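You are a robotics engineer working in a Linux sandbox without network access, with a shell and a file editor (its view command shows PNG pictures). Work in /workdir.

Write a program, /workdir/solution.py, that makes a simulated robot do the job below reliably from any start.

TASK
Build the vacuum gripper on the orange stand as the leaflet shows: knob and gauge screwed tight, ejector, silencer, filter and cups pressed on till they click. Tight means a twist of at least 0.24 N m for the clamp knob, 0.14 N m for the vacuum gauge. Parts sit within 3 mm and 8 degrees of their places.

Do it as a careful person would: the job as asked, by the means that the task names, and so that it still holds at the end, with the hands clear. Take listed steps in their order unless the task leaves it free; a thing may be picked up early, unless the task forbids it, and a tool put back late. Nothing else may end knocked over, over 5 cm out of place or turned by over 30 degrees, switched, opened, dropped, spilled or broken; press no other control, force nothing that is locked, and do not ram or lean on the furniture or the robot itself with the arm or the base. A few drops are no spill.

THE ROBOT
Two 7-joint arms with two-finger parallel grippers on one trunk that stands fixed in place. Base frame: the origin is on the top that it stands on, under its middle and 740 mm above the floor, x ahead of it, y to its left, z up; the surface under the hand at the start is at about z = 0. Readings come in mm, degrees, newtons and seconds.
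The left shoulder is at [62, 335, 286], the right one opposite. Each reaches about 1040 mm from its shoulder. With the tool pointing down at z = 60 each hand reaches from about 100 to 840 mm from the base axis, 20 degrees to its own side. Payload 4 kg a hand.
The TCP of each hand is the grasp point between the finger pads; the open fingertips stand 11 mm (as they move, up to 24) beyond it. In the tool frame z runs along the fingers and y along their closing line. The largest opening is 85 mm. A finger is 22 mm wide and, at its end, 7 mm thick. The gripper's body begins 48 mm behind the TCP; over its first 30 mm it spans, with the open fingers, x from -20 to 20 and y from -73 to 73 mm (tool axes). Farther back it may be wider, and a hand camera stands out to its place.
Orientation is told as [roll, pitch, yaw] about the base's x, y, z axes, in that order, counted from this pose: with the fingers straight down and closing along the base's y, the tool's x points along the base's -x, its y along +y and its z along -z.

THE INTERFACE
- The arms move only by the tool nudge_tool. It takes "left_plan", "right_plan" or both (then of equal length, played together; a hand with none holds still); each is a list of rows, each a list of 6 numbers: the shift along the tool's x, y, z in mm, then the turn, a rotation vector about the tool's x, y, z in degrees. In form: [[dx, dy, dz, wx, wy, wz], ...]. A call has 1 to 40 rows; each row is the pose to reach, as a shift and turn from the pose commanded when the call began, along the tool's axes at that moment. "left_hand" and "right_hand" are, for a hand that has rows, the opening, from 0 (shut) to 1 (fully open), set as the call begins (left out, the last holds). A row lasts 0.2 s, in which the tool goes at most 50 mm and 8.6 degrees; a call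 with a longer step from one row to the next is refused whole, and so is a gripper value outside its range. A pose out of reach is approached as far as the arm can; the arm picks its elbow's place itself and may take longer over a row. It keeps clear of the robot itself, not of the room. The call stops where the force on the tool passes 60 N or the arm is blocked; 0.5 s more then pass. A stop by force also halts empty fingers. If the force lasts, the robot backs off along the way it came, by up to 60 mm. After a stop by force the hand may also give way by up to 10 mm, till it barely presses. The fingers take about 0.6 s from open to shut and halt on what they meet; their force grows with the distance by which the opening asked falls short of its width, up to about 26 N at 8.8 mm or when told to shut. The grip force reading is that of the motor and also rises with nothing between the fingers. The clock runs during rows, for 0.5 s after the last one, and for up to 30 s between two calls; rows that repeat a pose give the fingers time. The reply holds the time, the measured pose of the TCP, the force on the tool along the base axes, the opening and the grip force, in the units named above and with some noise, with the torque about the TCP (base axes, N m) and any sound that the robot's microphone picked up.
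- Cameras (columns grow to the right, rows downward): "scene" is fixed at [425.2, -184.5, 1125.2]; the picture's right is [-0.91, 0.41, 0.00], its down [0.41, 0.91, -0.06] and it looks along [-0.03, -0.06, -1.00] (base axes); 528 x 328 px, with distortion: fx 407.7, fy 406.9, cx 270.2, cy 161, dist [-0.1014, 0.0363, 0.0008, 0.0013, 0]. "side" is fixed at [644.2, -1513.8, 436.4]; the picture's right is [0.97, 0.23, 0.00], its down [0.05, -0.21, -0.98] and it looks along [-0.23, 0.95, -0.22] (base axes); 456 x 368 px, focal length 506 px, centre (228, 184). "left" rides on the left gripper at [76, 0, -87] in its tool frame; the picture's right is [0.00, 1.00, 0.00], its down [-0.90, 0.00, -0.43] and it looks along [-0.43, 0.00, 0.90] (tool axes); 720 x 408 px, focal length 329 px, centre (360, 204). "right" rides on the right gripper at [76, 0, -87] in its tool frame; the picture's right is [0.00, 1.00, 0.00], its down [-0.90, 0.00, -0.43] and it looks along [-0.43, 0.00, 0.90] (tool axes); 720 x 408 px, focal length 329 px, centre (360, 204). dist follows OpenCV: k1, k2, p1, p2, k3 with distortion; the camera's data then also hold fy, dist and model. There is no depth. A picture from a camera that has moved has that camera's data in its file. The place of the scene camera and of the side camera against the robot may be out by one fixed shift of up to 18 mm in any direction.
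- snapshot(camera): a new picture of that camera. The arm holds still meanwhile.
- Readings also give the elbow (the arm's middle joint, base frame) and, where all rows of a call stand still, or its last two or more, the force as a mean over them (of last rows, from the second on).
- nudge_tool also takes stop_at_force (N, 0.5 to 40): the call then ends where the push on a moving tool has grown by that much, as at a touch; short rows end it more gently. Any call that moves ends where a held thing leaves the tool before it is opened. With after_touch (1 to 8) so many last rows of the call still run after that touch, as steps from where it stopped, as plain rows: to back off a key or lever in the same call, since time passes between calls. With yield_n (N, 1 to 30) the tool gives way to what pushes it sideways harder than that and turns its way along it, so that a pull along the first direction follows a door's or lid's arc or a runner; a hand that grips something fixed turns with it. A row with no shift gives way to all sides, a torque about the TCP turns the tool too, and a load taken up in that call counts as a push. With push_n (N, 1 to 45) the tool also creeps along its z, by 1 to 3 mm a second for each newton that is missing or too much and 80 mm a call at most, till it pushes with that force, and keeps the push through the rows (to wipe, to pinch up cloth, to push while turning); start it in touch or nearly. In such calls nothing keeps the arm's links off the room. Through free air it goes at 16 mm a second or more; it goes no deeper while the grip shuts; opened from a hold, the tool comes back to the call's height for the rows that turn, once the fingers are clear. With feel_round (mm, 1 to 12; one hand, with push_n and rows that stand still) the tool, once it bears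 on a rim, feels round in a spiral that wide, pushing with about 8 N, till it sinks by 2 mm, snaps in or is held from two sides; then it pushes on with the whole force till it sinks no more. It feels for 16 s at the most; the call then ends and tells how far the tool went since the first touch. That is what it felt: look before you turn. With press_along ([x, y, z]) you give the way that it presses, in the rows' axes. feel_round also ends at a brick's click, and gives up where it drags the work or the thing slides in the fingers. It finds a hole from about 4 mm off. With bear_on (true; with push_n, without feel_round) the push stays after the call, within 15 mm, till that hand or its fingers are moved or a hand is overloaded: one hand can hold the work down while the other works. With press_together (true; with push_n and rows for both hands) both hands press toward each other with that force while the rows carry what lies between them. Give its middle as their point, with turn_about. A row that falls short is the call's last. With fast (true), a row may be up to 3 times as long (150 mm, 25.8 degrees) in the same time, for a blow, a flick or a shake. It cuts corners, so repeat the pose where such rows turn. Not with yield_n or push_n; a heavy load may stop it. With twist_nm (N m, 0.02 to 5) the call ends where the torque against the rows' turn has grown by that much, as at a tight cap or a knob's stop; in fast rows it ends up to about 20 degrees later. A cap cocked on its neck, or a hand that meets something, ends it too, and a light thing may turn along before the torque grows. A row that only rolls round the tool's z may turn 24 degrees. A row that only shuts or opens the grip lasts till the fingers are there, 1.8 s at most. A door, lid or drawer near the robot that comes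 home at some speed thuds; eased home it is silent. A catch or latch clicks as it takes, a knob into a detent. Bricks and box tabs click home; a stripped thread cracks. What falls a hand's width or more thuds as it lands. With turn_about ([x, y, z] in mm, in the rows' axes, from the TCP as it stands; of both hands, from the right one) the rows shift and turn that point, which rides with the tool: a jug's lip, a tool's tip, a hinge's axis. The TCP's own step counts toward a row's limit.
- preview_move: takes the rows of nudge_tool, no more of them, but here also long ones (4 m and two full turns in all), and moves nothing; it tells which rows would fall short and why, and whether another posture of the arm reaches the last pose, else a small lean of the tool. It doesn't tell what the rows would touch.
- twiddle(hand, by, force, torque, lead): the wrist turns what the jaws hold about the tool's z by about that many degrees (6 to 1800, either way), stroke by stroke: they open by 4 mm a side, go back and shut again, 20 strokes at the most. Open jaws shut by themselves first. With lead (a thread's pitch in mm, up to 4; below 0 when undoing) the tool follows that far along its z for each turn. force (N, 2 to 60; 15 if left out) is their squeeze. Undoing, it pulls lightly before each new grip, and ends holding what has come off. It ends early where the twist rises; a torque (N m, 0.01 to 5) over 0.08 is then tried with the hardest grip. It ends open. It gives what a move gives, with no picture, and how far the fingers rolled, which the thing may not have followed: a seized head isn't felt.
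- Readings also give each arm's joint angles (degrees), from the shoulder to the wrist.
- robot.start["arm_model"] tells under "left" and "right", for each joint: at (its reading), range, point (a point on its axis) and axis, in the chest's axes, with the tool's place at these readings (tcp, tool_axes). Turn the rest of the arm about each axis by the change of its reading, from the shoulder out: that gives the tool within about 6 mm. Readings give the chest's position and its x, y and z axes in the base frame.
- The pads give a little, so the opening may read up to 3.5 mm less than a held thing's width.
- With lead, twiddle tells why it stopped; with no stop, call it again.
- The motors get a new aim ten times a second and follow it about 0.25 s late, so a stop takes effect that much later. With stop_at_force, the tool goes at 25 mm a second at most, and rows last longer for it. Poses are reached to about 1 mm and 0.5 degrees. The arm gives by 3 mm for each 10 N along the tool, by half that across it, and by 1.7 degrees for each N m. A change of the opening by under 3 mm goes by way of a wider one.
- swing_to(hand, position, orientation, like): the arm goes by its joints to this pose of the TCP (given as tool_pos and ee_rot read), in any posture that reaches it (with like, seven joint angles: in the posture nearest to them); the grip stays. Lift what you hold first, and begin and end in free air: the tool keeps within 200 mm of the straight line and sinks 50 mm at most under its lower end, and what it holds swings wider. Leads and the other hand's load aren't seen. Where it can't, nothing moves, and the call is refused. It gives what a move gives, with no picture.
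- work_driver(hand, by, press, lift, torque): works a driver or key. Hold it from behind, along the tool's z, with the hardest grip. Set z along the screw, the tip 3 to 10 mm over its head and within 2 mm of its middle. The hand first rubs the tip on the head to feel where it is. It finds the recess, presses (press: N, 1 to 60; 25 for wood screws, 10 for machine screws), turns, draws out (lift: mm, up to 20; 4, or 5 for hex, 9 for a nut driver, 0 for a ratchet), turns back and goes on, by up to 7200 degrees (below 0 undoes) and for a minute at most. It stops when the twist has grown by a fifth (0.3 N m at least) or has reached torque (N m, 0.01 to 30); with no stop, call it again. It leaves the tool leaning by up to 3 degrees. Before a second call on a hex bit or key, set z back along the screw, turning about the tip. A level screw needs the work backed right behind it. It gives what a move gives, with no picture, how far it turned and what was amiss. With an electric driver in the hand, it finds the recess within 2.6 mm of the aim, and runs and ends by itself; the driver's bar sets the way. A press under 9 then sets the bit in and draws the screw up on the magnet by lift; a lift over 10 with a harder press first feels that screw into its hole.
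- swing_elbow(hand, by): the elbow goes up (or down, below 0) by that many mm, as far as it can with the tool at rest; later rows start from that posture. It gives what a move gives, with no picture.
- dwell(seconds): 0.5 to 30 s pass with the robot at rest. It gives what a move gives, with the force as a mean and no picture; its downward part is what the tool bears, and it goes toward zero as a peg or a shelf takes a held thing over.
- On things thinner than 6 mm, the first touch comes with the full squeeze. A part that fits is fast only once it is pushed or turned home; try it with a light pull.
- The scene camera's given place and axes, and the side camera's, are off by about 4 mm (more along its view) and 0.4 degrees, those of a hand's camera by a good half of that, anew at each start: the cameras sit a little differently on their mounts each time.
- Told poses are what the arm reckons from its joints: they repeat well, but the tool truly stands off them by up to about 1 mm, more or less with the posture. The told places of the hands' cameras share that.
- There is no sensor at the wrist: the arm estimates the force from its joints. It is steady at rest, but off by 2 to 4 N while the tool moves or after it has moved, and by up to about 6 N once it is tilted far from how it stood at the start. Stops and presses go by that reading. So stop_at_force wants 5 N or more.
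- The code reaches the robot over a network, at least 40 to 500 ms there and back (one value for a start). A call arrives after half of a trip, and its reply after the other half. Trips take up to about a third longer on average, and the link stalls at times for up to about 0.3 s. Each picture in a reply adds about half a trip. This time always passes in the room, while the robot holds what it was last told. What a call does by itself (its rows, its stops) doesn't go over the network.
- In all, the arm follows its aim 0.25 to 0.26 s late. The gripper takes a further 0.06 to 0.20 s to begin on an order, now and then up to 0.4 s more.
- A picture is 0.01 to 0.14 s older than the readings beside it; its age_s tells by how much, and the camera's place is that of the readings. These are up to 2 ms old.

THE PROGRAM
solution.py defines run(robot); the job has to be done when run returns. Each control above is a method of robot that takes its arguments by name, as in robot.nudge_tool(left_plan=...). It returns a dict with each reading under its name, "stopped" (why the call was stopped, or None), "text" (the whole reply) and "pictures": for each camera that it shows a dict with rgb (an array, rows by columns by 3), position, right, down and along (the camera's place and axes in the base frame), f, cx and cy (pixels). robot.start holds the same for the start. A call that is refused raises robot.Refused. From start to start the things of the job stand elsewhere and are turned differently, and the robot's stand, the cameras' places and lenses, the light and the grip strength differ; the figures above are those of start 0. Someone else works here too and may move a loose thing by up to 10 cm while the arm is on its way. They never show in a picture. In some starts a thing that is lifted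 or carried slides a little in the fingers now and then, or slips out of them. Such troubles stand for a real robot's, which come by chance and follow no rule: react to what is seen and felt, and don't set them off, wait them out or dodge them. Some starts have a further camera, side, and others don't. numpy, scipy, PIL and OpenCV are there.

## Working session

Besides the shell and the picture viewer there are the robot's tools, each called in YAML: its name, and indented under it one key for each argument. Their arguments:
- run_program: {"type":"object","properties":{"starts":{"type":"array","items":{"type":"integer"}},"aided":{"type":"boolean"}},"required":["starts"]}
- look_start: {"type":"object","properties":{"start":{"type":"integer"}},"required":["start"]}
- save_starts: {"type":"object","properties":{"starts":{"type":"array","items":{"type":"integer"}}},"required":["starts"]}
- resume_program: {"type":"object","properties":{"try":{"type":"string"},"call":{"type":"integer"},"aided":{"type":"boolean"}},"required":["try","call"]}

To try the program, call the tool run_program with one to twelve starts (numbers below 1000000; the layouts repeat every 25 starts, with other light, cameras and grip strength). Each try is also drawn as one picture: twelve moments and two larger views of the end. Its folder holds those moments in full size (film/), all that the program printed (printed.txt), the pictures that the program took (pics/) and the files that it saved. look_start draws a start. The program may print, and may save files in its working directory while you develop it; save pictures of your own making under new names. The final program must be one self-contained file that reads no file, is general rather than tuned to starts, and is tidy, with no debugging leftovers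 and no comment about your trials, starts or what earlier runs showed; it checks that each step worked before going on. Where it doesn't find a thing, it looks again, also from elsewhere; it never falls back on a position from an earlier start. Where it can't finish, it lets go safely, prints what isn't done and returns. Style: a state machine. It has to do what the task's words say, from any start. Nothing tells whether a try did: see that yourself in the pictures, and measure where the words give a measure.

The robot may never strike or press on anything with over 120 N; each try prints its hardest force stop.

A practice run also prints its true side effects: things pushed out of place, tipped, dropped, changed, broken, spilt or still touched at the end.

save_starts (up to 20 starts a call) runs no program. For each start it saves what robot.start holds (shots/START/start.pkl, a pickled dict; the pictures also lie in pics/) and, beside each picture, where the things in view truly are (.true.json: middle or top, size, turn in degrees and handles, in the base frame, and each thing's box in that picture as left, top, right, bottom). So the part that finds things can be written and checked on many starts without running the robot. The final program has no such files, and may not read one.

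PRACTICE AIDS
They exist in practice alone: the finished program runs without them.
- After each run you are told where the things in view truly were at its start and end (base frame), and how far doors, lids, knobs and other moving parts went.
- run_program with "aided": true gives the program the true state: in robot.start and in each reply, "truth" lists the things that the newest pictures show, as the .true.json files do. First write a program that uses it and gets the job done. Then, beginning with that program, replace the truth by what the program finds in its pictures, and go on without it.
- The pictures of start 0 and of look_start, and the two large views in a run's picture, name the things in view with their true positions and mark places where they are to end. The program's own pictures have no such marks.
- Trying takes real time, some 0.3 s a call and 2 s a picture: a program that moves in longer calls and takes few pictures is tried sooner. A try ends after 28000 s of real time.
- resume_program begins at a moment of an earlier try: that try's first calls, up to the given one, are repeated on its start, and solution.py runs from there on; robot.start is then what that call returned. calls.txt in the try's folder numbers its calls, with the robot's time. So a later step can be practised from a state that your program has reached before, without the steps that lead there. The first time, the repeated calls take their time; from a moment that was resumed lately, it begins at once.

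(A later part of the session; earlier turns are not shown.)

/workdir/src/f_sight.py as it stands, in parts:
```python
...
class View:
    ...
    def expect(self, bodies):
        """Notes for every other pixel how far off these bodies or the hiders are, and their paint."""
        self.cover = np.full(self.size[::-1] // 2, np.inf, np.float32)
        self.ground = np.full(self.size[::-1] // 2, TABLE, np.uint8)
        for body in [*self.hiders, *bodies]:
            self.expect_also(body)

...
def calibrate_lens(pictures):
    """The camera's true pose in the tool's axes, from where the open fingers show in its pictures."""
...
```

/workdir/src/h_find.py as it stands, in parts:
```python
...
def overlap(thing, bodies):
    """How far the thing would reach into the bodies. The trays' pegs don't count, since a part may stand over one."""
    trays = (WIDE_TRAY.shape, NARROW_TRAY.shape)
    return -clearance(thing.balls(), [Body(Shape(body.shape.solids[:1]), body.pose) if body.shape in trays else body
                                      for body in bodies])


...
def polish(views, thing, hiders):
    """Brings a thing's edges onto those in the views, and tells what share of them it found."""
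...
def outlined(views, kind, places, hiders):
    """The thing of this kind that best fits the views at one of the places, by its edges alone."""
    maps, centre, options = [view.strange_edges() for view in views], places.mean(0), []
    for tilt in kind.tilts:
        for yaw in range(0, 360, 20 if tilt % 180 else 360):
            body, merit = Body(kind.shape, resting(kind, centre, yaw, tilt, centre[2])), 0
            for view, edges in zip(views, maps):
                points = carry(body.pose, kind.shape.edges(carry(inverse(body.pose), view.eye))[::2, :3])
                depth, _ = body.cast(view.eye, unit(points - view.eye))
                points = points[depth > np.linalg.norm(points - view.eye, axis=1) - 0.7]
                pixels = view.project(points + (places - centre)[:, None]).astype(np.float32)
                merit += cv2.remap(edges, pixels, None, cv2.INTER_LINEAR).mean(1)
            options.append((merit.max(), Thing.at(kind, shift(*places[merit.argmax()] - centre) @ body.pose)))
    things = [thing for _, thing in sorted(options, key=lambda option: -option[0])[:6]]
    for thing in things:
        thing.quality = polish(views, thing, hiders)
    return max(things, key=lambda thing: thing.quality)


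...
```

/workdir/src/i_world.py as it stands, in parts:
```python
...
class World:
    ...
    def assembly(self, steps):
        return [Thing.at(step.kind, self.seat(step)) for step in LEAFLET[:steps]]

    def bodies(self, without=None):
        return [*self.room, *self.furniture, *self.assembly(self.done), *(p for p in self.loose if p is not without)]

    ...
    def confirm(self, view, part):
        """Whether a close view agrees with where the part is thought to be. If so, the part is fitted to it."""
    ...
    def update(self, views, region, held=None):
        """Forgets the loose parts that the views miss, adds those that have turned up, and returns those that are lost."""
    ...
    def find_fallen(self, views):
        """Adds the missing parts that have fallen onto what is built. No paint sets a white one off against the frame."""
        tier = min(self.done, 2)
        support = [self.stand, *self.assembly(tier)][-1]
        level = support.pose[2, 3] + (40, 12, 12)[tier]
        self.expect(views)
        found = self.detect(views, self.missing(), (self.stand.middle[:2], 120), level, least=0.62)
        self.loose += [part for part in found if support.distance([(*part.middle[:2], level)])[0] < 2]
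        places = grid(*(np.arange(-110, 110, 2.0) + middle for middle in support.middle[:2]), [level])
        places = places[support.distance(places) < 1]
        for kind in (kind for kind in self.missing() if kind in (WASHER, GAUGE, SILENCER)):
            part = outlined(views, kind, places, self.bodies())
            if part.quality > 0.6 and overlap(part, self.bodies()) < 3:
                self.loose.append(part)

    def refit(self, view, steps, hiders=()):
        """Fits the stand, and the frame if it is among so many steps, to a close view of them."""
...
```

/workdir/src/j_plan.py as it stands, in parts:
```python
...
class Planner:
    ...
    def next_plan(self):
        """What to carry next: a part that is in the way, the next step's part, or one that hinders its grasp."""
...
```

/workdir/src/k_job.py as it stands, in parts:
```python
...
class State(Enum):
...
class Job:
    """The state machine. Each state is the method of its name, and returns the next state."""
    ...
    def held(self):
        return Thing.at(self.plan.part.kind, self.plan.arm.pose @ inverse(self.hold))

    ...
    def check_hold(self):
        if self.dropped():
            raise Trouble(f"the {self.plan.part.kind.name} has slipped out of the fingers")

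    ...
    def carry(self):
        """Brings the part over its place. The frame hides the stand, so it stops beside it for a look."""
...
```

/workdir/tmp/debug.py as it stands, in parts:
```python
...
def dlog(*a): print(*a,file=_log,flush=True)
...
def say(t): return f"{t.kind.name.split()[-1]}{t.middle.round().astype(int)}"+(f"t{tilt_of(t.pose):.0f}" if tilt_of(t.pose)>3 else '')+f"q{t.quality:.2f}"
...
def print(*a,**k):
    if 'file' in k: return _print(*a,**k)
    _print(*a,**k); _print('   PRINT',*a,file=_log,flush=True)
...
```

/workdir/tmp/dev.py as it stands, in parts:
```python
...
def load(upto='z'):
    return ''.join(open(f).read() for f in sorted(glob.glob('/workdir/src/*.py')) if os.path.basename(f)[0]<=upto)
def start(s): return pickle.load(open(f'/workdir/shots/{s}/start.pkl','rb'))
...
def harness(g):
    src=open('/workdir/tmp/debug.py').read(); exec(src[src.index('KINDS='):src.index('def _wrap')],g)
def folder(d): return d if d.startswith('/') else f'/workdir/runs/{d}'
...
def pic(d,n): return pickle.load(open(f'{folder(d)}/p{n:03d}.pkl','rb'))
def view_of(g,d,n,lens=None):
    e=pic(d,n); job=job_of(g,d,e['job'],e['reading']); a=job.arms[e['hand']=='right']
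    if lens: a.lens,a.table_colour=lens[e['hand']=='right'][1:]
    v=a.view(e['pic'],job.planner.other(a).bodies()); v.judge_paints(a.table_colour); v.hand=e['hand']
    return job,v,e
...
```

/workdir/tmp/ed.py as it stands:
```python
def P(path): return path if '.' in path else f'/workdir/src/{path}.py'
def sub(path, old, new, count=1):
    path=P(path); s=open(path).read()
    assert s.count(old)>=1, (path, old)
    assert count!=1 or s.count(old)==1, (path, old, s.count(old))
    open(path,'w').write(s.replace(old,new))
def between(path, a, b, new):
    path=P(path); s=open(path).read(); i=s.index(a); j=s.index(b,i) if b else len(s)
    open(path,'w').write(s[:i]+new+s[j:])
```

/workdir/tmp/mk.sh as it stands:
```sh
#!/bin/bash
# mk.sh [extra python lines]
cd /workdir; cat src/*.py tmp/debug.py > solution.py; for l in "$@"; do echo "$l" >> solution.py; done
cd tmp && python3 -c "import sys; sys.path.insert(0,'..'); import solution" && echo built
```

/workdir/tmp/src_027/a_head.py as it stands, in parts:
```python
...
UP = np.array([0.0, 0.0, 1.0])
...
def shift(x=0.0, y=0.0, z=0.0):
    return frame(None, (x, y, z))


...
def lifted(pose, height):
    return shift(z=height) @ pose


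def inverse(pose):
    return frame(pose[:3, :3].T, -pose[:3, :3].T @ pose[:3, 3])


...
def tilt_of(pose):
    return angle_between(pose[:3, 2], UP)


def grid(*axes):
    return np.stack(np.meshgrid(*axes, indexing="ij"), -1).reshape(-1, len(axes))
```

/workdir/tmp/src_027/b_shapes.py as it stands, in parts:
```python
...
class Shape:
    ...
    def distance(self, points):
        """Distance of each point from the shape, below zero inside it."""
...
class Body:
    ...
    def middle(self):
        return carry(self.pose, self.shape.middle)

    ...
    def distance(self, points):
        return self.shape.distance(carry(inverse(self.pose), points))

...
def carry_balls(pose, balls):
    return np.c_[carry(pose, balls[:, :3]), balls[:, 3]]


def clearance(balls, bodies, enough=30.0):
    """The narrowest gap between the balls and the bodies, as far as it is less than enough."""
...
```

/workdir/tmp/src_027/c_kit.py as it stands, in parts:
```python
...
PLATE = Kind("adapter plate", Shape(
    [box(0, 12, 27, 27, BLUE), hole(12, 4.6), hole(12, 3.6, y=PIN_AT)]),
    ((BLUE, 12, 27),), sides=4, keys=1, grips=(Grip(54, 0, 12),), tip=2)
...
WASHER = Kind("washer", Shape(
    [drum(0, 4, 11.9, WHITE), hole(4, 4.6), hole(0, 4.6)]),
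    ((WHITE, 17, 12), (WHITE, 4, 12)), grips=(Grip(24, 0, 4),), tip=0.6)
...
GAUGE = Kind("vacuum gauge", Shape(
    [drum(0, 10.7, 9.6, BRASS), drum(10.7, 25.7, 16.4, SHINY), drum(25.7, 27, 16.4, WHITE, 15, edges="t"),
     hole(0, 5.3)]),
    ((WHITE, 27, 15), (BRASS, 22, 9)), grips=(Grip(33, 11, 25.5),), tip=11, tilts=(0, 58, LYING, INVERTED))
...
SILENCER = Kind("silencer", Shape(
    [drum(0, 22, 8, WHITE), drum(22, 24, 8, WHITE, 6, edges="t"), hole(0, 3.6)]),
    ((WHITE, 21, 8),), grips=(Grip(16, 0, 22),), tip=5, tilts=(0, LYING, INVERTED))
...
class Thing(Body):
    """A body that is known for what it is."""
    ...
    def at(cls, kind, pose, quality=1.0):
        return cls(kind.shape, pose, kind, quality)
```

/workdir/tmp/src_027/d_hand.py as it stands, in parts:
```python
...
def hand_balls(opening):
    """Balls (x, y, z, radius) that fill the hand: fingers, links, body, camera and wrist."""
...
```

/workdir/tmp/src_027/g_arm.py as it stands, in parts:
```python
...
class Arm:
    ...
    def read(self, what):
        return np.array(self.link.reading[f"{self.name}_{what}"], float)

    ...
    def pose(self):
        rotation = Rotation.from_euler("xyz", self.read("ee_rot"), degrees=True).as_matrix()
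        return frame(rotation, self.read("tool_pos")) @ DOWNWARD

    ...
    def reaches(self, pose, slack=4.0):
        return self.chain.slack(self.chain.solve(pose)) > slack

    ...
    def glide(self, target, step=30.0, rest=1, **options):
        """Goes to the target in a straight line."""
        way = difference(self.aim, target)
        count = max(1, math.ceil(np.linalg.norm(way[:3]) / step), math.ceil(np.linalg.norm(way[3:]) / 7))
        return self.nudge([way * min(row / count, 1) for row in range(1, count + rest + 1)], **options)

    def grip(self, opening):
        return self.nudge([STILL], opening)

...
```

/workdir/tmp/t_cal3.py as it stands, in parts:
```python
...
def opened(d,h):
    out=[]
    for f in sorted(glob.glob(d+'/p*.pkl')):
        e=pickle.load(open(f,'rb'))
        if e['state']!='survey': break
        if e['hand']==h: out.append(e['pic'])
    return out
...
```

View /workdir/tmp/show.png

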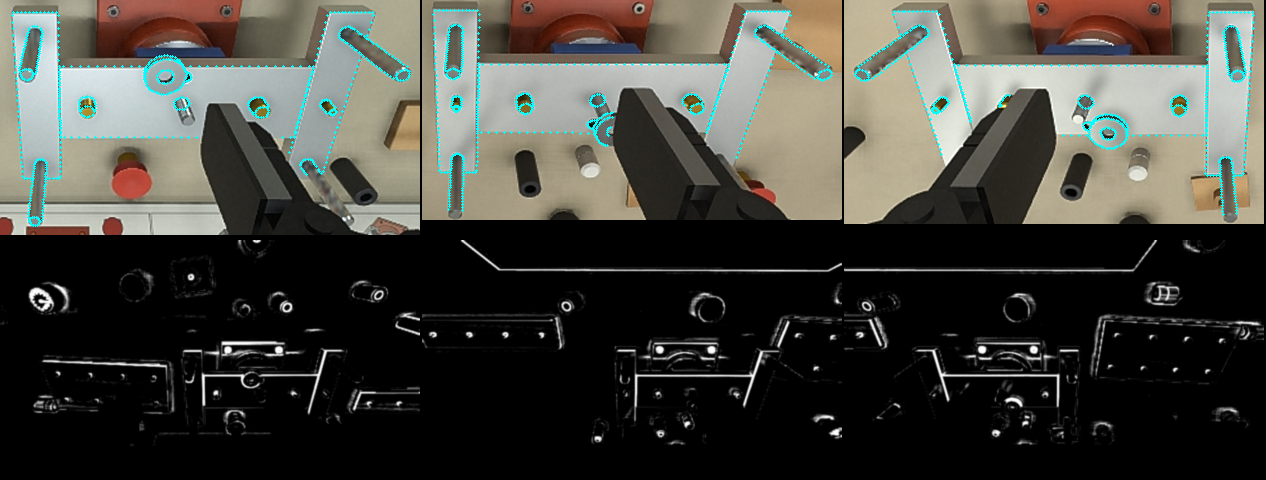

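```bash
cd /workdir/tmp && cat > t_fall2.py <<'E'
from dev import *
import numpy as np
np.set_printoptions(suppress=True,precision=1,linewidth=200)
g={}; exec(load(),g); harness(g); globals().update({k:v for k,v in g.items() if not k.startswith('__')})
def test(d,N):
    R=[view_of(g,d,int(n)) for n in N]; job=R[-1][0]; V=[r[1] for r in R]; w=job.world
    if '609' in d:
        from t_cal3 import opened
        st=pickle.load(open(folder(d)+'/first.pkl','rb')); lens=calibrate_lens([st['pictures']['left']]+opened(folder(d),'left')[:1])
        for v in V:
            if v.hand=='left': v.pose=v.tool@lens
        w.refit(V[-1],2); w.refit(V[-1],2)
    tier=min(w.done,2); support=[w.stand,*w.assembly(tier)][-1]; level = support.pose[2, 3] + (40, 12, 12)[tier]
    w.expect(V)
    places = grid(*(np.arange(-110, 110, 2.0) + middle for middle in support.middle[:2]), [level]); places = places[support.distance(places) < 1]
    out=[]
    for k in (WASHER,GAUGE,SILENCER):
        t=time.time(); r=outlined(V,k,places,w.bodies()); out.append(f"{say(r)} o{overlap(r,w.bodies()):.0f} {time.time()-t:.0f}s")
    print(d[-3:],w.done,len(V),out,flush=True)
test('028_start609',range(50,58)); test('028_start609',(56,57,51))
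import re
for d in sorted(glob.glob('/workdir/runs/02[78]_start*')):
    L=open(d+'/log.txt').read()
    for m in list(re.finditer(r'== search \(step (\d+)(.*?)\n==',L,re.S))[:4]:
        N=re.findall(r'picture (\d+)',m[2])
        if int(m[1])>=1 and N and '609' not in d:
            e=pic(d,int(N[-1])); c=e['job']['furniture'][0][1][:2,3]
            if np.linalg.norm(np.array(e['reading'][e['hand']+'_tool_pos'][:2])-c)<200: test(d,N)
for n in (44,52,56):
    job,v,e=view_of(g,'028_start608',n); p=job.plan.part; print(job.world.confirm(v,p),say(p))
R=[view_of(g,'028_start608',n) for n in range(40,44)]; w=R[-1][0].world; w.update([r[1] for r in R],((300,-400),200)); p=[p for p in w.loose if p.kind is PLATE][0]; print(say(p))
for n in (44,48,52,56,60):
    job,v,e=view_of(g,'028_start608',n); q=Thing.at(p.kind,p.pose); job.world.loose=[q]+[t for t in job.world.loose if t.kind is not PLATE]; print(job.world.confirm(v,q),say(q))
pl=job.planner.next_plan(); print(pl.arm.name,say(pl.part),pl.gap,tilt_of(pl.hold),pl.step is not None)
E
OMP_NUM_THREADS=1 python3 t_fall2.py
```

```text
609 2 8 ['washer[ 330 -213   66]q0.88 o0 0s', 'gauge[ 331 -209   80]t90q0.29 o-0 7s', 'silencer[ 327 -213   72]t90q0.32 o0 2s']
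609 2 3 ['washer[ 330 -213   66]q0.89 o1 0s', 'gauge[ 369 -137   81]t90q0.32 o-0 2s', 'silencer[ 332 -214   73]t90q0.34 o-0 1s']
614 11 6 ['washer[ 332 -182   66]q0.18 o-0 0s', 'gauge[ 351 -155   80]t90q0.39 o14 5s', 'silencer[350 -96  72]t90q0.37 o9 1s']
614 11 7 ['washer[ 338 -167   65]q0.28 o4 0s', 'gauge[ 347 -160   79]t90q0.37 o15 5s', 'silencer[ 347 -163   72]t90q0.54 o11 2s']
618 2 4 ['washer[222  79  66]q0.30 o3 0s', 'gauge[221  83  80]t58q0.25 o10 3s', 'silencer[226  84  72]t90q0.30 o3 1s']
621 13 10 ['washer[ 336 -155   66]q0.24 o4 0s', 'gauge[ 349 -162   80]t58q0.38 o13 8s', 'silencer[ 354 -161   76]t180q1.00 o13 2s']
False plate[ 295 -401   16]q0.55
False plate[ 298 -401   16]q0.58
False plate[ 298 -401   16]q0.59
plate[ 298 -402   20]t11q0.75
True plate[ 298 -402   20]t11q0.89
True plate[ 298 -402   20]t11q0.89
True plate[ 297 -402   20]t12q0.92
True plate[ 298 -402   20]t11q0.90
True plate[ 298 -401   20]t13q0.98
right plate[ 298 -401   20]t13q0.98 10.5 150.00000000000003 False
```

```bash
cd /workdir/tmp && cat > e4.py <<'E'
from ed import *
sub('i_world','''        places = places[support.distance(places) < 1]
''','''        room = np.min([body.distance(places + 14 * UP) for body in self.bodies()], axis=0)
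        places = places[(support.distance(places) < 1) & (room > 7)]
''')
sub('i_world','''            if part.quality > 0.6 and overlap(part, self.bodies()) < 3:
''','''            if part.quality > 0.6:
''')
sub('h_find','''        thing.quality = polish(views, thing, hiders)
    return max(things''','''        thing.quality = polish(views, thing, hiders) * (overlap(thing, hiders) < 3)
    return max(things''')
E
python3 e4.py; cat > x_drop.py <<'E'

# ======== stress test: the harness lets parts fall over the assembly
_carry=Job.carry; DROP=dict(seen=set(),rng=None)
def carry_and_drop(self):
    r=_carry(self); plan=self.plan; arm=plan.arm
    if DROP['rng'] is None: DROP['rng']=np.random.default_rng(int(self.link.robot.start['pictures']['left']['rgb'].sum())%100000)
    rng=DROP['rng']
    if r is State.ALIGN and self.world.done not in DROP['seen']:
        DROP['seen'].add(self.world.done)
        if rng.random()<DROP_P:
            a=rng.uniform(0,2*np.pi); d=rng.uniform(8,70); up=lifted(arm.aim,rng.uniform(20,45)); there=shift(d*np.cos(a),d*np.sin(a))@up
            carried=np.r_[hand_balls(arm.opening+12),self.load(arm)]
            if arm.reaches(there) and all(clearance(carry_balls(shift(f*d*np.cos(a),f*d*np.sin(a))@up,carried),self.world.bodies())>6 for f in (0,.33,.66,1)):
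                arm.glide(up); arm.glide(there); arm.grip(plan.width+12); arm.glide(lifted(there,15)); arm.grip(0)
                dlog('   INJECTED',plan.part.kind.name,carry(inverse(self.world.stand.pose),self.held.middle)); self.check_hold()
    return r
Job.carry=carry_and_drop
DROP_P=0.4
E
cd ..; tmp/mk.sh "$(cat tmp/x_drop.py)"
```

```text
built
```

run_program:
  starts: [700,701,702,703,704,705,706,713,716,719,722,723]
  aided: true

```text
start 700: the program ran to its end; ended at 773 s after 276 calls; force stops 0; side effects: none; picture: runs/029_start700/film.png
truly, at the start (base frame, mm): adapter plate middle [319.0, -409.0, 6.0], turned 28.0 degrees; gripper frame middle [155.0, -92.0, 29.0], turned 5.0 degrees; washer middle [352.0, -322.0, 15.0], turned -41.0 degrees; stem sleeve middle [365.0, -139.0, 26.0], turned 89.0 degrees; stem sleeve middle [343.0, -17.0, 18.0], turned 80.0 degrees; stem sleeve middle [351.0, -195.0, 26.0], turned 156.0 degrees; stem sleeve middle [226.0, 166.0, 18.0], turned -135.0 degrees; clamp knob middle [549.0, -441.0, 8.0], turned 160.0 degrees; vacuum gauge middle [427.0, -374.0, 14.0], turned 57.0 degrees; ejector middle [388.0, -442.0, 17.0], turned 42.0 degrees; silencer middle [223.0, -225.0, 12.0], turned -78.0 degrees; air filter middle [460.0, -239.0, 16.0], turned -180.0 degrees; suction cup middle [566.0, -309.0, 23.0], turned -153.0 degrees; suction cup middle [685.0, -485.0, 14.0], turned 78.0 degrees; suction cup middle [518.0, -161.0, 14.0], turned -29.0 degrees; suction cup middle [608.0, -264.0, 23.0], turned 57.0 degrees
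truly, at the end (base frame, mm): adapter plate middle [391.0, -176.0, 46.0], turned -45.0 degrees; gripper frame middle [339.0, -124.0, 75.0], turned -46.0 degrees; washer middle [352.0, -322.0, 15.0], turned -41.0 degrees; stem sleeve middle [451.0, -100.0, 18.0], turned 120.0 degrees; stem sleeve middle [343.0, -17.0, 18.0], turned 80.0 degrees; stem sleeve middle [290.0, -241.0, 18.0], turned 156.0 degrees; stem sleeve middle [226.0, 166.0, 18.0], turned -135.0 degrees; clamp knob middle [549.0, -441.0, 8.0], turned 160.0 degrees; vacuum gauge middle [427.0, -374.0, 14.0], turned 57.0 degrees; ejector middle [388.0, -442.0, 17.0], turned 42.0 degrees; silencer middle [223.0, -225.0, 12.0], turned -78.0 degrees; air filter middle [511.0, -140.0, 16.0], turned 151.0 degrees; suction cup middle [566.0, -309.0, 23.0], turned -153.0 degrees; suction cup middle [685.0, -485.0, 14.0], turned 78.0 degrees; suction cup middle [511.0, -380.0, 14.0], turned -29.0 degrees; suction cup middle [608.0, -264.0, 23.0], turned 57.0 degrees
The adapter plate is on.
carry: the gripper frame has slipped out of the fingers
Not done: gripper frame, washer, clamp knob, vacuum gauge, ejector, silencer, air filter, stem sleeve, stem sleeve, stem sleeve, stem sleeve, suction cup, suction cup, suction cup, suction cup.

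start 701: the program ran to its end; ended at 1161 s after 413 calls; force stops 0; side effects: none; picture: runs/029_start701/film.png
truly, at the start (base frame, mm): adapter plate middle [379.0, -348.0, 6.0], turned -4.0 degrees; gripper frame middle [254.0, 47.0, 29.0], turned -90.0 degrees; washer middle [158.0, -302.0, 15.0], turned -57.0 degrees; stem sleeve middle [144.0, -156.0, 18.0], turned -152.0 degrees; stem sleeve middle [461.0, 94.0, 18.0], turned 106.0 degrees; stem sleeve middle [228.0, -237.0, 18.0], turned 113.0 degrees; stem sleeve middle [290.0, -160.0, 18.0], turned 149.0 degrees; clamp knob middle [209.0, -391.0, 8.0], turned 79.0 degrees; vacuum gauge middle [292.0, -516.0, 23.0], turned 36.0 degrees; ejector middle [389.0, -235.0, 17.0], turned 22.0 degrees; silencer middle [422.0, -526.0, 12.0], turned 93.0 degrees; air filter middle [512.0, -451.0, 16.0], turned 11.0 degrees; suction cup middle [340.0, -150.0, 14.0], turned 128.0 degrees; suction cup middle [231.0, -623.0, 14.0], turned -58.0 degrees; suction cup middle [339.0, -672.0, 14.0], turned 17.0 degrees; suction cup middle [278.0, -319.0, 14.0], turned 31.0 degrees
truly, at the end (base frame, mm): adapter plate middle [302.0, -251.0, 46.0], turned 90.0 degrees; gripper frame middle [293.0, -318.0, 76.0], turned -91.0 degrees; washer middle [110.0, -99.0, 2.0], turned -116.0 degrees; stem sleeve middle [144.0, -156.0, 18.0], turned -152.0 degrees; stem sleeve middle [461.0, 94.0, 18.0], turned 106.0 degrees; stem sleeve middle [228.0, -237.0, 18.0], turned 113.0 degrees; stem sleeve middle [151.0, 22.0, 18.0], turned 119.0 degrees; clamp knob middle [189.0, -199.0, 8.0], turned -147.0 degrees; vacuum gauge middle [292.0, -517.0, 23.0], turned 36.0 degrees; ejector middle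 [389.0, -235.0, 17.0], turned 22.0 degrees; silencer middle [422.0, -526.0, 12.0], turned 93.0 degrees; air filter middle [512.0, -451.0, 16.0], turned 11.0 degrees; suction cup middle [450.0, -441.0, 14.0], turned 127.0 degrees; suction cup middle [231.0, -623.0, 14.0], turned -58.0 degrees; suction cup middle [339.0, -672.0, 14.0], turned 17.0 degrees; suction cup middle [150.0, 81.0, 14.0], turned 31.0 degrees
carry: the adapter plate has slipped out of the fingers
The adapter plate is on.
carry: the gripper frame has slipped out of the fingers
Not done: gripper frame, washer, clamp knob, vacuum gauge, ejector, silencer, air filter, stem sleeve, stem sleeve, stem sleeve, stem sleeve, suction cup, suction cup, suction cup, suction cup.

start 702: the program ran to its end; ended at 1604 s after 633 calls; force stops 0; side effects: none; picture: runs/029_start702/film.png
truly, at the start (base frame, mm): adapter plate middle [204.0, -265.0, 6.0], turned 87.0 degrees; gripper frame middle [166.0, -2.0, 29.0], turned -174.0 degrees; washer middle [237.0, -378.0, 15.0], turned -91.0 degrees; stem sleeve middle [270.0, -109.0, 18.0], turned 163.0 degrees; stem sleeve middle [135.0, -142.0, 18.0], turned 27.0 degrees; stem sleeve middle [396.0, -137.0, 18.0], turned -48.0 degrees; stem sleeve middle [431.0, 163.0, 18.0], turned 177.0 degrees; clamp knob middle [249.0, -548.0, 8.0], turned 95.0 degrees; vacuum gauge middle [330.0, -327.0, 14.0], turned -72.0 degrees; ejector middle [333.0, -697.0, 17.0], turned -28.0 degrees; silencer middle [351.0, -592.0, 21.0], turned 162.0 degrees; air filter middle [519.0, -497.0, 16.0], turned -121.0 degrees; suction cup middle [398.0, -306.0, 14.0], turned -145.0 degrees; suction cup middle [330.0, -142.0, 14.0], turned 10.0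 degrees; suction cup middle [133.0, -427.0, 14.0], turned 45.0 degrees; suction cup middle [405.0, -491.0, 14.0], turned 49.0 degrees
truly, at the end (base frame, mm): adapter plate middle [302.0, -250.0, 46.0], turned -90.0 degrees; gripper frame middle [302.0, -249.0, 81.0], turned -90.0 degrees; washer middle [303.0, -250.0, 66.0], turned -30.0 degrees; stem sleeve middle [255.0, -161.0, 82.0], turned -7.0 degrees; stem sleeve middle [254.0, -337.0, 82.0], turned 26.0 degrees; stem sleeve middle [350.0, -162.0, 82.0], turned 147.0 degrees; stem sleeve middle [350.0, -337.0, 82.0], turned -3.0 degrees; clamp knob middle [302.0, -250.0, 76.0], turned 85.0 degrees; vacuum gauge middle [302.0, -307.0, 78.0], turned -64.0 degrees; ejector middle [302.0, -203.0, 81.0], turned -28.0 degrees; silencer middle [302.0, -203.0, 102.0], turned 162.0 degrees; air filter middle [302.0, -161.0, 80.0], turned -121.0 degrees; suction cup middle [350.0, -338.0, 114.0], turned 49.0 degrees; suction cup middle [254.0, -337.0, 114.0], turned 9.0 degrees; suction cup middle [254.0, -161.0, 114.0], turned 90.0 degrees; suction cup middle [350.0, -162.0, 114.0], turned -55.0 degrees
carry: there is no clear way for the right arm
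The adapter plate is on.
The gripper frame is on.
The washer is on.
carry: the clamp knob has slipped out of the fingers
The clamp knob is on.
The vacuum gauge is on.
The ejector is on.
The silencer is on.
The air filter is on.
The stem sleeve is on.
carry: the stem sleeve has slipped out of the fingers
The stem sleeve is on.
The stem sleeve is on.
The stem sleeve is on.
The suction cup is on.
The suction cup is on.
The suction cup is on.
The suction cup is on.
The vacuum gripper is built.

start 703: the program ran to its end; ended at 2464 s after 930 calls; force stops 0; side effects: none; picture: runs/029_start703/film.png
truly, at the start (base frame, mm): adapter plate middle [190.0, -49.0, 6.0], turned -36.0 degrees; gripper frame middle [185.0, 159.0, 29.0], turned 82.0 degrees; washer middle [158.0, -128.0, 15.0], turned -92.0 degrees; stem sleeve middle [275.0, 375.0, 18.0], turned 161.0 degrees; stem sleeve middle [265.0, -25.0, 26.0], turned -80.0 degrees; stem sleeve middle [175.0, 321.0, 18.0], turned -63.0 degrees; stem sleeve middle [286.0, 124.0, 18.0], turned -80.0 degrees; clamp knob middle [234.0, -226.0, 8.0], turned -105.0 degrees; vacuum gauge middle [160.0, -245.0, 14.0], turned -48.0 degrees; ejector middle [366.0, -154.0, 17.0], turned 6.0 degrees; silencer middle [368.0, -242.0, 21.0], turned 35.0 degrees; air filter middle [252.0, -458.0, 16.0], turned 110.0 degrees; suction cup middle [182.0, -334.0, 14.0], turned 93.0 degrees; suction cup middle [455.0, -372.0, 14.0], turned 106.0 degrees; suction cup middle [332.0, -297.0, 23.0], turned -48.0 degrees; suction cup middle [389.0, -65.0, 14.0], turned 72.0 degrees
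truly, at the end (base frame, mm): adapter plate middle [302.0, -50.0, 46.0], turned -90.0 degrees; gripper frame middle [302.0, -50.0, 81.0], turned -90.0 degrees; stem sleeve middle [254.0, -138.0, 82.0], turned -64.0 degrees; stem sleeve middle [350.0, 37.0, 82.0], turned -154.0 degrees; stem sleeve middle [350.0, -138.0, 82.0], turned 95.0 degrees; clamp knob middle [302.0, -50.0, 76.0], turned -125.0 degrees; vacuum gauge middle [302.0, -108.0, 78.0], turned 134.0 degrees; ejector middle [302.0, -4.0, 81.0], turned 7.0 degrees; silencer middle [302.0, -4.0, 102.0], turned 25.0 degrees; air filter middle [302.0, 38.0, 80.0], turned 154.0 degrees; suction cup middle [182.0, -334.0, 14.0], turned 93.0 degrees; suction cup middle [455.0, -372.0, 14.0], turned 106.0 degrees; suction cup middle [332.0, -297.0, 23.0], turned -48.0 degrees; suction cup middle [389.0, -65.0, 14.0], turned 72.0 degrees
The adapter plate is on.
The gripper frame is on.
carry: the washer has slipped out of the fingers
approach: the washer isn't as it was
approach: the washer isn't as it was
approach: the washer isn't as it was
The washer is on.
The clamp knob is on.
carry: the vacuum gauge has slipped out of the fingers
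The vacuum gauge is on.
The ejector is on.
carry: the silencer has slipped out of the fingers
The silencer is on.
carry: the air filter has slipped out of the fingers
The air filter is on.
The stem sleeve is on.
carry: the stem sleeve has slipped out of the fingers
The stem sleeve is on.
The stem sleeve is on.
Not done: stem sleeve, suction cup, suction cup, suction cup, suction cup.

start 704: the program ran to its end; ended at 1194 s after 433 calls; force stops 0; side effects: none; picture: runs/029_start704/film.png
truly, at the start (base frame, mm): adapter plate middle [136.0, -196.0, 6.0], turned -82.0 degrees; gripper frame middle [156.0, 61.0, 29.0], turned -69.0 degrees; washer middle [252.0, -187.0, 15.0], turned -96.0 degrees; stem sleeve middle [482.0, 182.0, 18.0], turned 105.0 degrees; stem sleeve middle [355.0, 241.0, 27.0], turned -112.0 degrees; stem sleeve middle [265.0, 293.0, 18.0], turned 163.0 degrees; stem sleeve middle [448.0, -59.0, 18.0], turned 60.0 degrees; clamp knob middle [524.0, -446.0, 8.0], turned -157.0 degrees; vacuum gauge middle [179.0, -490.0, 14.0], turned 5.0 degrees; ejector middle [219.0, -94.0, 17.0], turned -138.0 degrees; silencer middle [416.0, -212.0, 12.0], turned 85.0 degrees; air filter middle [296.0, -272.0, 16.0], turned 8.0 degrees; suction cup middle [405.0, 16.0, 14.0], turned 45.0 degrees; suction cup middle [284.0, -456.0, 14.0], turned -140.0 degrees; suction cup middle [342.0, -194.0, 14.0], turned 122.0 degrees; suction cup middle [172.0, -318.0, 14.0], turned -140.0 degrees
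truly, at the end (base frame, mm): adapter plate middle [352.0, -100.0, 46.0], turned -90.0 degrees; gripper frame middle [352.0, -100.0, 81.0], turned -90.0 degrees; washer middle [352.0, -100.0, 66.0], turned -96.0 degrees; stem sleeve middle [482.0, 182.0, 18.0], turned 105.0 degrees; stem sleeve middle [355.0, 241.0, 27.0], turned -112.0 degrees; stem sleeve middle [265.0, 293.0, 18.0], turned 163.0 degrees; stem sleeve middle [448.0, -59.0, 18.0], turned 60.0 degrees; clamp knob middle [352.0, -100.0, 76.0], turned 174.0 degrees; vacuum gauge middle [501.0, -332.0, 15.0], turned 66.0 degrees; ejector middle [219.0, -94.0, 17.0], turned -138.0 degrees; silencer middle [451.0, -140.0, 12.0], turned 84.0 degrees; air filter middle [296.0, -272.0, 16.0], turned 8.0 degrees; suction cup middle [311.0, 79.0, 14.0], turned 75.0 degrees; suction cup middle [284.0, -456.0, 14.0], turned -140.0 degrees; suction cup middle [231.0, -261.0, 14.0], turned 122.0 degrees; suction cup middle [172.0, -318.0, 14.0], turned -140.0 degrees
The adapter plate is on.
The gripper frame is on.
The washer is on.
The clamp knob is on.
grasp: the fingers shut to 0 mm, which is not the vacuum gauge
carry: the vacuum gauge has slipped out of the fingers
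Not done: vacuum gauge, ejector, silencer, air filter, stem sleeve, stem sleeve, stem sleeve, stem sleeve, suction cup, suction cup, suction cup, suction cup.

start 705: the program ran to its end; ended at 1428 s after 435 calls; force stops 0; side effects: none; picture: runs/029_start705/film.png
truly, at the start (base frame, mm): adapter plate middle [180.0, -146.0, 6.0], turned -16.0 degrees; gripper frame middle [225.0, 239.0, 29.0], turned -88.0 degrees; washer middle [256.0, -185.0, 15.0], turned -80.0 degrees; stem sleeve middle [195.0, -55.0, 18.0], turned -62.0 degrees; stem sleeve middle [434.0, 2.0, 18.0], turned -159.0 degrees; stem sleeve middle [251.0, -78.0, 18.0], turned 19.0 degrees; stem sleeve middle [313.0, -120.0, 26.0], turned -130.0 degrees; clamp knob middle [129.0, -47.0, 8.0], turned -119.0 degrees; vacuum gauge middle [414.0, -443.0, 23.0], turned -23.0 degrees; ejector middle [470.0, -512.0, 17.0], turned -34.0 degrees; silencer middle [371.0, -213.0, 12.0], turned -50.0 degrees; air filter middle [95.0, -215.0, 16.0], turned -2.0 degrees; suction cup middle [234.0, -274.0, 14.0], turned 126.0 degrees; suction cup middle [322.0, -35.0, 12.0], turned -109.0 degrees; suction cup middle [487.0, -224.0, 14.0], turned 105.0 degrees; suction cup middle [242.0, -469.0, 14.0], turned -163.0 degrees
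truly, at the end (base frame, mm): adapter plate middle [353.0, -100.0, 46.0], turned -90.0 degrees; gripper frame middle [352.0, -100.0, 81.0], turned -90.0 degrees; washer middle [352.0, -100.0, 66.0], turned -80.0 degrees; stem sleeve middle [195.0, -55.0, 18.0], turned -62.0 degrees; stem sleeve middle [434.0, 2.0, 18.0], turned -159.0 degrees; stem sleeve middle [251.0, -78.0, 18.0], turned 19.0 degrees; stem sleeve middle [451.0, -119.0, 18.0], turned -129.0 degrees; clamp knob middle [352.0, -100.0, 76.0], turned -138.0 degrees; vacuum gauge middle [352.0, -158.0, 78.0], turned 146.0 degrees; ejector middle [352.0, -54.0, 81.0], turned -94.0 degrees; silencer middle [341.0, -78.0, 76.0], turned -85.0 degrees; air filter middle [95.0, -215.0, 16.0], turned -2.0 degrees; suction cup middle [234.0, -274.0, 14.0], turned 126.0 degrees; suction cup middle [230.0, 40.0, 14.0], turned 16.0 degrees; suction cup middle [487.0, -224.0, 14.0], turned 105.0 degrees; suction cup middle [242.0, -469.0, 14.0], turned -163.0 degrees
The adapter plate is on.
The gripper frame is on.
The washer is on.
The clamp knob is on.
The vacuum gauge is on.
The ejector is on.
carry: the silencer has slipped out of the fingers
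Not done: silencer, air filter, stem sleeve, stem sleeve, stem sleeve, stem sleeve, suction cup, suction cup, suction cup, suction cup.

start 706: the program ran to its end; ended at 2004 s after 754 calls; force stops 0; side effects: none; picture: runs/029_start706/film.png
truly, at the start (base frame, mm): adapter plate middle [341.0, -51.0, 6.0], turned 108.0 degrees; gripper frame middle [197.0, 293.0, 29.0], turned -88.0 degrees; washer middle [109.0, -55.0, 15.0], turned -118.0 degrees; stem sleeve middle [18.0, 109.0, 18.0], turned -50.0 degrees; stem sleeve middle [299.0, 162.0, 18.0], turned -143.0 degrees; stem sleeve middle [223.0, 103.0, 18.0], turned 40.0 degrees; stem sleeve middle [135.0, 35.0, 18.0], turned -130.0 degrees; clamp knob middle [318.0, 92.0, 8.0], turned -93.0 degrees; vacuum gauge middle [277.0, -398.0, 14.0], turned 82.0 degrees; ejector middle [315.0, -257.0, 26.0], turned -172.0 degrees; silencer middle [172.0, -62.0, 12.0], turned -172.0 degrees; air filter middle [270.0, -327.0, 25.0], turned -153.0 degrees; suction cup middle [89.0, 117.0, 14.0], turned 132.0 degrees; suction cup middle [143.0, -170.0, 14.0], turned -173.0 degrees; suction cup middle [327.0, -103.0, 14.0], turned -60.0 degrees; suction cup middle [410.0, -267.0, 14.0], turned -54.0 degrees
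truly, at the end (base frame, mm): adapter plate middle [252.0, 0.0, 46.0], turned -90.0 degrees; gripper frame middle [252.0, 1.0, 81.0], turned -90.0 degrees; washer middle [252.0, 0.0, 66.0], turned -118.0 degrees; stem sleeve middle [300.0, 88.0, 82.0], turned -164.0 degrees; stem sleeve middle [301.0, -87.0, 82.0], turned 67.0 degrees; stem sleeve middle [205.0, -87.0, 82.0], turned -140.0 degrees; stem sleeve middle [204.0, 88.0, 82.0], turned 20.0 degrees; clamp knob middle [252.0, 0.0, 76.0], turned -110.0 degrees; vacuum gauge middle [253.0, -57.0, 78.0], turned -105.0 degrees; ejector middle [252.0, 47.0, 81.0], turned -14.0 degrees; silencer middle [252.0, 47.0, 102.0], turned -172.0 degrees; air filter middle [252.0, 89.0, 80.0], turned -167.0 degrees; suction cup middle [-47.0, -8.0, 12.0], turned -96.0 degrees; suction cup middle [300.0, 89.0, 114.0], turned -113.0 degrees; suction cup middle [205.0, -88.0, 114.0], turned -60.0 degrees; suction cup middle [301.0, -87.0, 114.0], turned 126.0 degrees
The adapter plate is on.
The gripper frame is on.
The washer is on.
The clamp knob is on.
The vacuum gauge is on.
carry: the ejector has slipped out of the fingers
The ejector is on.
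The silencer is on.
The air filter is on.
The stem sleeve is on.
The stem sleeve is on.
carry: the stem sleeve has slipped out of the fingers
The stem sleeve is on.
The stem sleeve is on.
The suction cup is on.
carry: the suction cup has slipped out of the fingers
The suction cup is on.
The suction cup is on.
Not done: suction cup.

start 713: the program ran to its end; ended at 850 s after 288 calls; force stops 0; side effects: none; picture: runs/029_start713/film.png
truly, at the start (base frame, mm): adapter plate middle [233.0, 237.0, 6.0], turned -23.0 degrees; gripper frame middle [494.0, 387.0, 29.0], turned -118.0 degrees; washer middle [196.0, 118.0, 15.0], turned -123.0 degrees; stem sleeve middle [635.0, 215.0, 18.0], turned -87.0 degrees; stem sleeve middle [443.0, 130.0, 18.0], turned -107.0 degrees; stem sleeve middle [675.0, 335.0, 18.0], turned -164.0 degrees; stem sleeve middle [433.0, 61.0, 18.0], turned -124.0 degrees; clamp knob middle [229.0, -177.0, 8.0], turned -108.0 degrees; vacuum gauge middle [350.0, -10.0, 14.0], turned 125.0 degrees; ejector middle [97.0, -241.0, 17.0], turned -158.0 degrees; silencer middle [375.0, 166.0, 12.0], turned -44.0 degrees; air filter middle [32.0, -126.0, 10.0], turned 112.0 degrees; suction cup middle [198.0, -231.0, 14.0], turned -28.0 degrees; suction cup middle [108.0, 78.0, 14.0], turned -149.0 degrees; suction cup middle [392.0, 31.0, 14.0], turned 39.0 degrees; suction cup middle [167.0, -6.0, 23.0], turned 69.0 degrees
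truly, at the end (base frame, mm): adapter plate middle [320.0, 105.0, 46.0], turned -135.0 degrees; gripper frame middle [291.0, 175.0, 36.0], turned -143.0 degrees; washer middle [230.0, 240.0, 2.0], turned -121.0 degrees; stem sleeve middle [635.0, 215.0, 18.0], turned -87.0 degrees; stem sleeve middle [490.0, 139.0, 18.0], turned -137.0 degrees; stem sleeve middle [675.0, 335.0, 18.0], turned -164.0 degrees; stem sleeve middle [433.0, 61.0, 18.0], turned -124.0 degrees; clamp knob middle [229.0, -177.0, 8.0], turned -108.0 degrees; vacuum gauge middle [230.0, 340.0, 14.0], turned 154.0 degrees; ejector middle [97.0, -241.0, 17.0], turned -158.0 degrees; silencer middle [450.0, 281.0, 12.0], turned -44.0 degrees; air filter middle [32.0, -126.0, 10.0], turned 112.0 degrees; suction cup middle [198.0, -231.0, 14.0], turned -28.0 degrees; suction cup middle [108.0, 78.0, 14.0], turned -149.0 degrees; suction cup middle [392.0, 31.0, 14.0], turned 39.0 degrees; suction cup middle [167.0, -6.0, 23.0], turned 69.0 degrees
The adapter plate is on.
carry: the gripper frame has slipped out of the fingers
Not done: gripper frame, washer, clamp knob, vacuum gauge, ejector, silencer, air filter, stem sleeve, stem sleeve, stem sleeve, stem sleeve, suction cup, suction cup, suction cup, suction cup.

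start 716: the program ran to its end; ended at 992 s after 322 calls; force stops 0; side effects: none; picture: runs/029_start716/film.png
truly, at the start (base frame, mm): adapter plate middle [258.0, 225.0, 6.0], turned -107.0 degrees; gripper frame middle [364.0, 330.0, 29.0], turned 158.0 degrees; washer middle [203.0, 82.0, 15.0], turned -124.0 degrees; stem sleeve middle [502.0, 443.0, 18.0], turned -147.0 degrees; stem sleeve middle [413.0, 171.0, 18.0], turned -94.0 degrees; stem sleeve middle [342.0, 173.0, 18.0], turned 25.0 degrees; stem sleeve middle [661.0, 216.0, 18.0], turned -60.0 degrees; clamp knob middle [255.0, -149.0, 8.0], turned -18.0 degrees; vacuum gauge middle [111.0, 57.0, 14.0], turned 170.0 degrees; ejector middle [378.0, 60.0, 17.0], turned 148.0 degrees; silencer middle [71.0, -68.0, 12.0], turned 103.0 degrees; air filter middle [91.0, -110.0, 25.0], turned 106.0 degrees; suction cup middle [243.0, 139.0, 14.0], turned -156.0 degrees; suction cup middle [144.0, -18.0, 14.0], turned -9.0 degrees; suction cup middle [87.0, 124.0, 14.0], turned -166.0 degrees; suction cup middle [227.0, -302.0, 14.0], turned -61.0 degrees
truly, at the end (base frame, mm): adapter plate middle [320.0, 106.0, 46.0], turned -134.0 degrees; gripper frame middle [378.0, 49.0, 35.0], turned -131.0 degrees; washer middle [150.0, 180.0, 2.0], turned -124.0 degrees; stem sleeve middle [502.0, 443.0, 18.0], turned -147.0 degrees; stem sleeve middle [492.0, 142.0, 18.0], turned -33.0 degrees; stem sleeve middle [311.0, 280.0, 18.0], turned 55.0 degrees; stem sleeve middle [661.0, 216.0, 18.0], turned -60.0 degrees; clamp knob middle [255.0, -149.0, 8.0], turned -18.0 degrees; vacuum gauge middle [111.0, 57.0, 14.0], turned 170.0 degrees; ejector middle [435.0,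 33.0, 17.0], turned 86.0 degrees; silencer middle [71.0, -68.0, 12.0], turned 103.0 degrees; air filter middle [91.0, -110.0, 25.0], turned 106.0 degrees; suction cup middle [230.0, 160.0, 14.0], turned -126.0 degrees; suction cup middle [144.0, -18.0, 14.0], turned -9.0 degrees; suction cup middle [87.0, 124.0, 14.0], turned -166.0 degrees; suction cup middle [227.0, -302.0, 14.0], turned -61.0 degrees
carry: the adapter plate has slipped out of the fingers
The adapter plate is on.
carry: the gripper frame has slipped out of the fingers
Not done: gripper frame, washer, clamp knob, vacuum gauge, ejector, silencer, air filter, stem sleeve, stem sleeve, stem sleeve, stem sleeve, suction cup, suction cup, suction cup, suction cup.

start 719: the program ran to its end; ended at 1073 s after 309 calls; force stops 0; side effects: none; picture: runs/029_start719/film.png
truly, at the start (base frame, mm): adapter plate middle [441.0, -267.0, 6.0], turned -131.0 degrees; gripper frame middle [195.0, 125.0, 29.0], turned 60.0 degrees; washer middle [235.0, -266.0, 15.0], turned -127.0 degrees; stem sleeve middle [371.0, -41.0, 18.0], turned 19.0 degrees; stem sleeve middle [294.0, -39.0, 18.0], turned -76.0 degrees; stem sleeve middle [326.0, 193.0, 18.0], turned -54.0 degrees; stem sleeve middle [182.0, -173.0, 18.0], turned -147.0 degrees; clamp knob middle [247.0, -510.0, 8.0], turned 124.0 degrees; vacuum gauge middle [139.0, -376.0, 14.0], turned 123.0 degrees; ejector middle [359.0, -251.0, 26.0], turned -146.0 degrees; silencer middle [247.0, -348.0, 12.0], turned -122.0 degrees; air filter middle [466.0, -339.0, 16.0], turned -34.0 degrees; suction cup middle [588.0, -464.0, 14.0], turned 91.0 degrees; suction cup middle [360.0, -523.0, 23.0], turned -122.0 degrees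; suction cup middle [500.0, -584.0, 14.0], turned 41.0 degrees; suction cup middle [346.0, -418.0, 23.0], turned -146.0 degrees
truly, at the end (base frame, mm): adapter plate middle [352.0, -200.0, 46.0], turned -90.0 degrees; gripper frame middle [352.0, -200.0, 81.0], turned -90.0 degrees; washer middle [353.0, -141.0, 71.0], turned -119.0 degrees; stem sleeve middle [371.0, -41.0, 18.0], turned 19.0 degrees; stem sleeve middle [294.0, -39.0, 18.0], turned -76.0 degrees; stem sleeve middle [326.0, 193.0, 18.0], turned -54.0 degrees; stem sleeve middle [182.0, -173.0, 18.0], turned -147.0 degrees; clamp knob middle [247.0, -510.0, 8.0], turned 124.0 degrees; vacuum gauge middle [139.0, -376.0, 14.0], turned 123.0 degrees; ejector middle [450.0, -179.0, 17.0], turned -175.0 degrees; silencer middle [247.0, -348.0, 12.0], turned -122.0 degrees; air filter middle [466.0, -339.0, 16.0], turned -34.0 degrees; suction cup middle [588.0, -464.0, 14.0], turned 91.0 degrees; suction cup middle [360.0, -523.0, 23.0], turned -122.0 degrees; suction cup middle [500.0, -584.0, 14.0], turned 41.0 degrees; suction cup middle [346.0, -418.0, 23.0], turned -146.0 degrees
grasp: the fingers met something on their way to the adapter plate
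The adapter plate is on.
The gripper frame is on.
carry: the washer has slipped out of the fingers
Not done: washer, clamp knob, vacuum gauge, ejector, silencer, air filter, stem sleeve, stem sleeve, stem sleeve, stem sleeve, suction cup, suction cup, suction cup, suction cup.

start 722: the program ran to its end; ended at 2309 s after 809 calls; force stops 0; side effects: none; picture: runs/029_start722/film.png
truly, at the start (base frame, mm): adapter plate middle [246.0, -85.0, 6.0], turned -85.0 degrees; gripper frame middle [223.0, 242.0, 29.0], turned 83.0 degrees; washer middle [245.0, -189.0, 15.0], turned -65.0 degrees; stem sleeve middle [428.0, -22.0, 18.0], turned -42.0 degrees; stem sleeve middle [446.0, -122.0, 18.0], turned 20.0 degrees; stem sleeve middle [354.0, -185.0, 18.0], turned -96.0 degrees; stem sleeve middle [388.0, 5.0, 18.0], turned -30.0 degrees; clamp knob middle [321.0, -542.0, 8.0], turned 109.0 degrees; vacuum gauge middle [490.0, -419.0, 14.0], turned -99.0 degrees; ejector middle [461.0, -204.0, 17.0], turned 46.0 degrees; silencer middle [447.0, 23.0, 12.0], turned -44.0 degrees; air filter middle [307.0, -206.0, 16.0], turned 133.0 degrees; suction cup middle [170.0, -59.0, 14.0], turned 172.0 degrees; suction cup middle [288.0, -260.0, 14.0], turned -95.0 degrees; suction cup middle [247.0, -365.0, 14.0], turned 84.0 degrees; suction cup middle [537.0, -284.0, 14.0], turned 64.0 degrees
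truly, at the end (base frame, mm): adapter plate middle [353.0, -100.0, 46.0], turned -89.0 degrees; gripper frame middle [353.0, -100.0, 81.0], turned -90.0 degrees; washer middle [352.0, -100.0, 66.0], turned -65.0 degrees; stem sleeve middle [304.0, -188.0, 82.0], turned -98.0 degrees; stem sleeve middle [400.0, -189.0, 82.0], turned -131.0 degrees; stem sleeve middle [401.0, -13.0, 82.0], turned -156.0 degrees; stem sleeve middle [305.0, -12.0, 82.0], turned 37.0 degrees; clamp knob middle [352.0, -100.0, 76.0], turned 91.0 degrees; vacuum gauge middle [352.0, -158.0, 78.0], turned 40.0 degrees; ejector middle [353.0, -54.0, 81.0], turned -136.0 degrees; silencer middle [353.0, -54.0, 102.0], turned -44.0 degrees; air filter middle [353.0, -12.0, 80.0], turned -3.0 degrees; suction cup middle [401.0, -12.0, 114.0], turned 7.0 degrees; suction cup middle [304.0, -188.0, 114.0], turned 114.0 degrees; suction cup middle [348.0, -166.0, 105.0], turned 92.0 degrees; suction cup middle [400.0, -188.0, 114.0], turned 64.0 degrees
carry: the adapter plate has slipped out of the fingers
The adapter plate is on.
The gripper frame is on.
The washer is on.
The clamp knob is on.
The vacuum gauge is on.
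approach: the ejector isn't as it was
The ejector is on.
The silencer is on.
The air filter is on.
The stem sleeve is on.
carry: the stem sleeve has slipped out of the fingers
The stem sleeve is on.
The stem sleeve is on.
The stem sleeve is on.
carry: the suction cup has slipped out of the fingers
The suction cup is on.
The suction cup is on.
The suction cup is on.
Not done: suction cup.

start 723: the program ran to its end; ended at 844 s after 307 calls; force stops 0; side effects: none; picture: runs/029_start723/film.png
truly, at the start (base frame, mm): adapter plate middle [357.0, -53.0, 6.0], turned 70.0 degrees; gripper frame middle [213.0, 177.0, 29.0], turned 74.0 degrees; washer middle [149.0, -184.0, 15.0], turned -72.0 degrees; stem sleeve middle [285.0, -70.0, 18.0], turned 96.0 degrees; stem sleeve middle [582.0, 142.0, 18.0], turned -10.0 degrees; stem sleeve middle [478.0, 252.0, 18.0], turned 115.0 degrees; stem sleeve middle [267.0, -12.0, 18.0], turned -62.0 degrees; clamp knob middle [66.0, -156.0, 8.0], turned 131.0 degrees; vacuum gauge middle [141.0, -286.0, 14.0], turned 67.0 degrees; ejector middle [359.0, -557.0, 17.0], turned 20.0 degrees; silencer middle [400.0, -177.0, 12.0], turned 48.0 degrees; air filter middle [374.0, -158.0, 10.0], turned -99.0 degrees; suction cup middle [195.0, -410.0, 14.0], turned 132.0 degrees; suction cup middle [356.0, -249.0, 14.0], turned 154.0 degrees; suction cup middle [221.0, -70.0, 14.0], turned 162.0 degrees; suction cup middle [430.0, -423.0, 14.0], turned 60.0 degrees
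truly, at the end (base frame, mm): adapter plate middle [302.0, -151.0, 46.0], turned -90.0 degrees; gripper frame middle [381.0, -150.0, 29.0], turned -93.0 degrees; washer middle [149.0, -184.0, 15.0], turned -72.0 degrees; stem sleeve middle [190.0, 0.0, 18.0], turned 156.0 degrees; stem sleeve middle [582.0, 142.0, 18.0], turned -10.0 degrees; stem sleeve middle [478.0, 252.0, 18.0], turned 115.0 degrees; stem sleeve middle [267.0, -12.0, 18.0], turned -62.0 degrees; clamp knob middle [66.0, -156.0, 8.0], turned 131.0 degrees; vacuum gauge middle [290.0, 120.0, 14.0], turned 68.0 degrees; ejector middle [359.0, -557.0, 17.0], turned 20.0 degrees; silencer middle [211.0, 79.0, 8.0], turned 163.0 degrees; air filter middle [290.0, 39.0, 10.0], turned -99.0 degrees; suction cup middle [195.0, -410.0, 14.0], turned 132.0 degrees; suction cup middle [150.0, -80.0, 14.0], turned 124.0 degrees; suction cup middle [221.0, -70.0, 14.0], turned 162.0 degrees; suction cup middle [430.0, -423.0, 14.0], turned 60.0 degrees
The adapter plate is on.
carry: the gripper frame has slipped out of the fingers
Not done: gripper frame, washer, clamp knob, vacuum gauge, ejector, silencer, air filter, stem sleeve, stem sleeve, stem sleeve, stem sleeve, suction cup, suction cup, suction cup, suction cup.
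```

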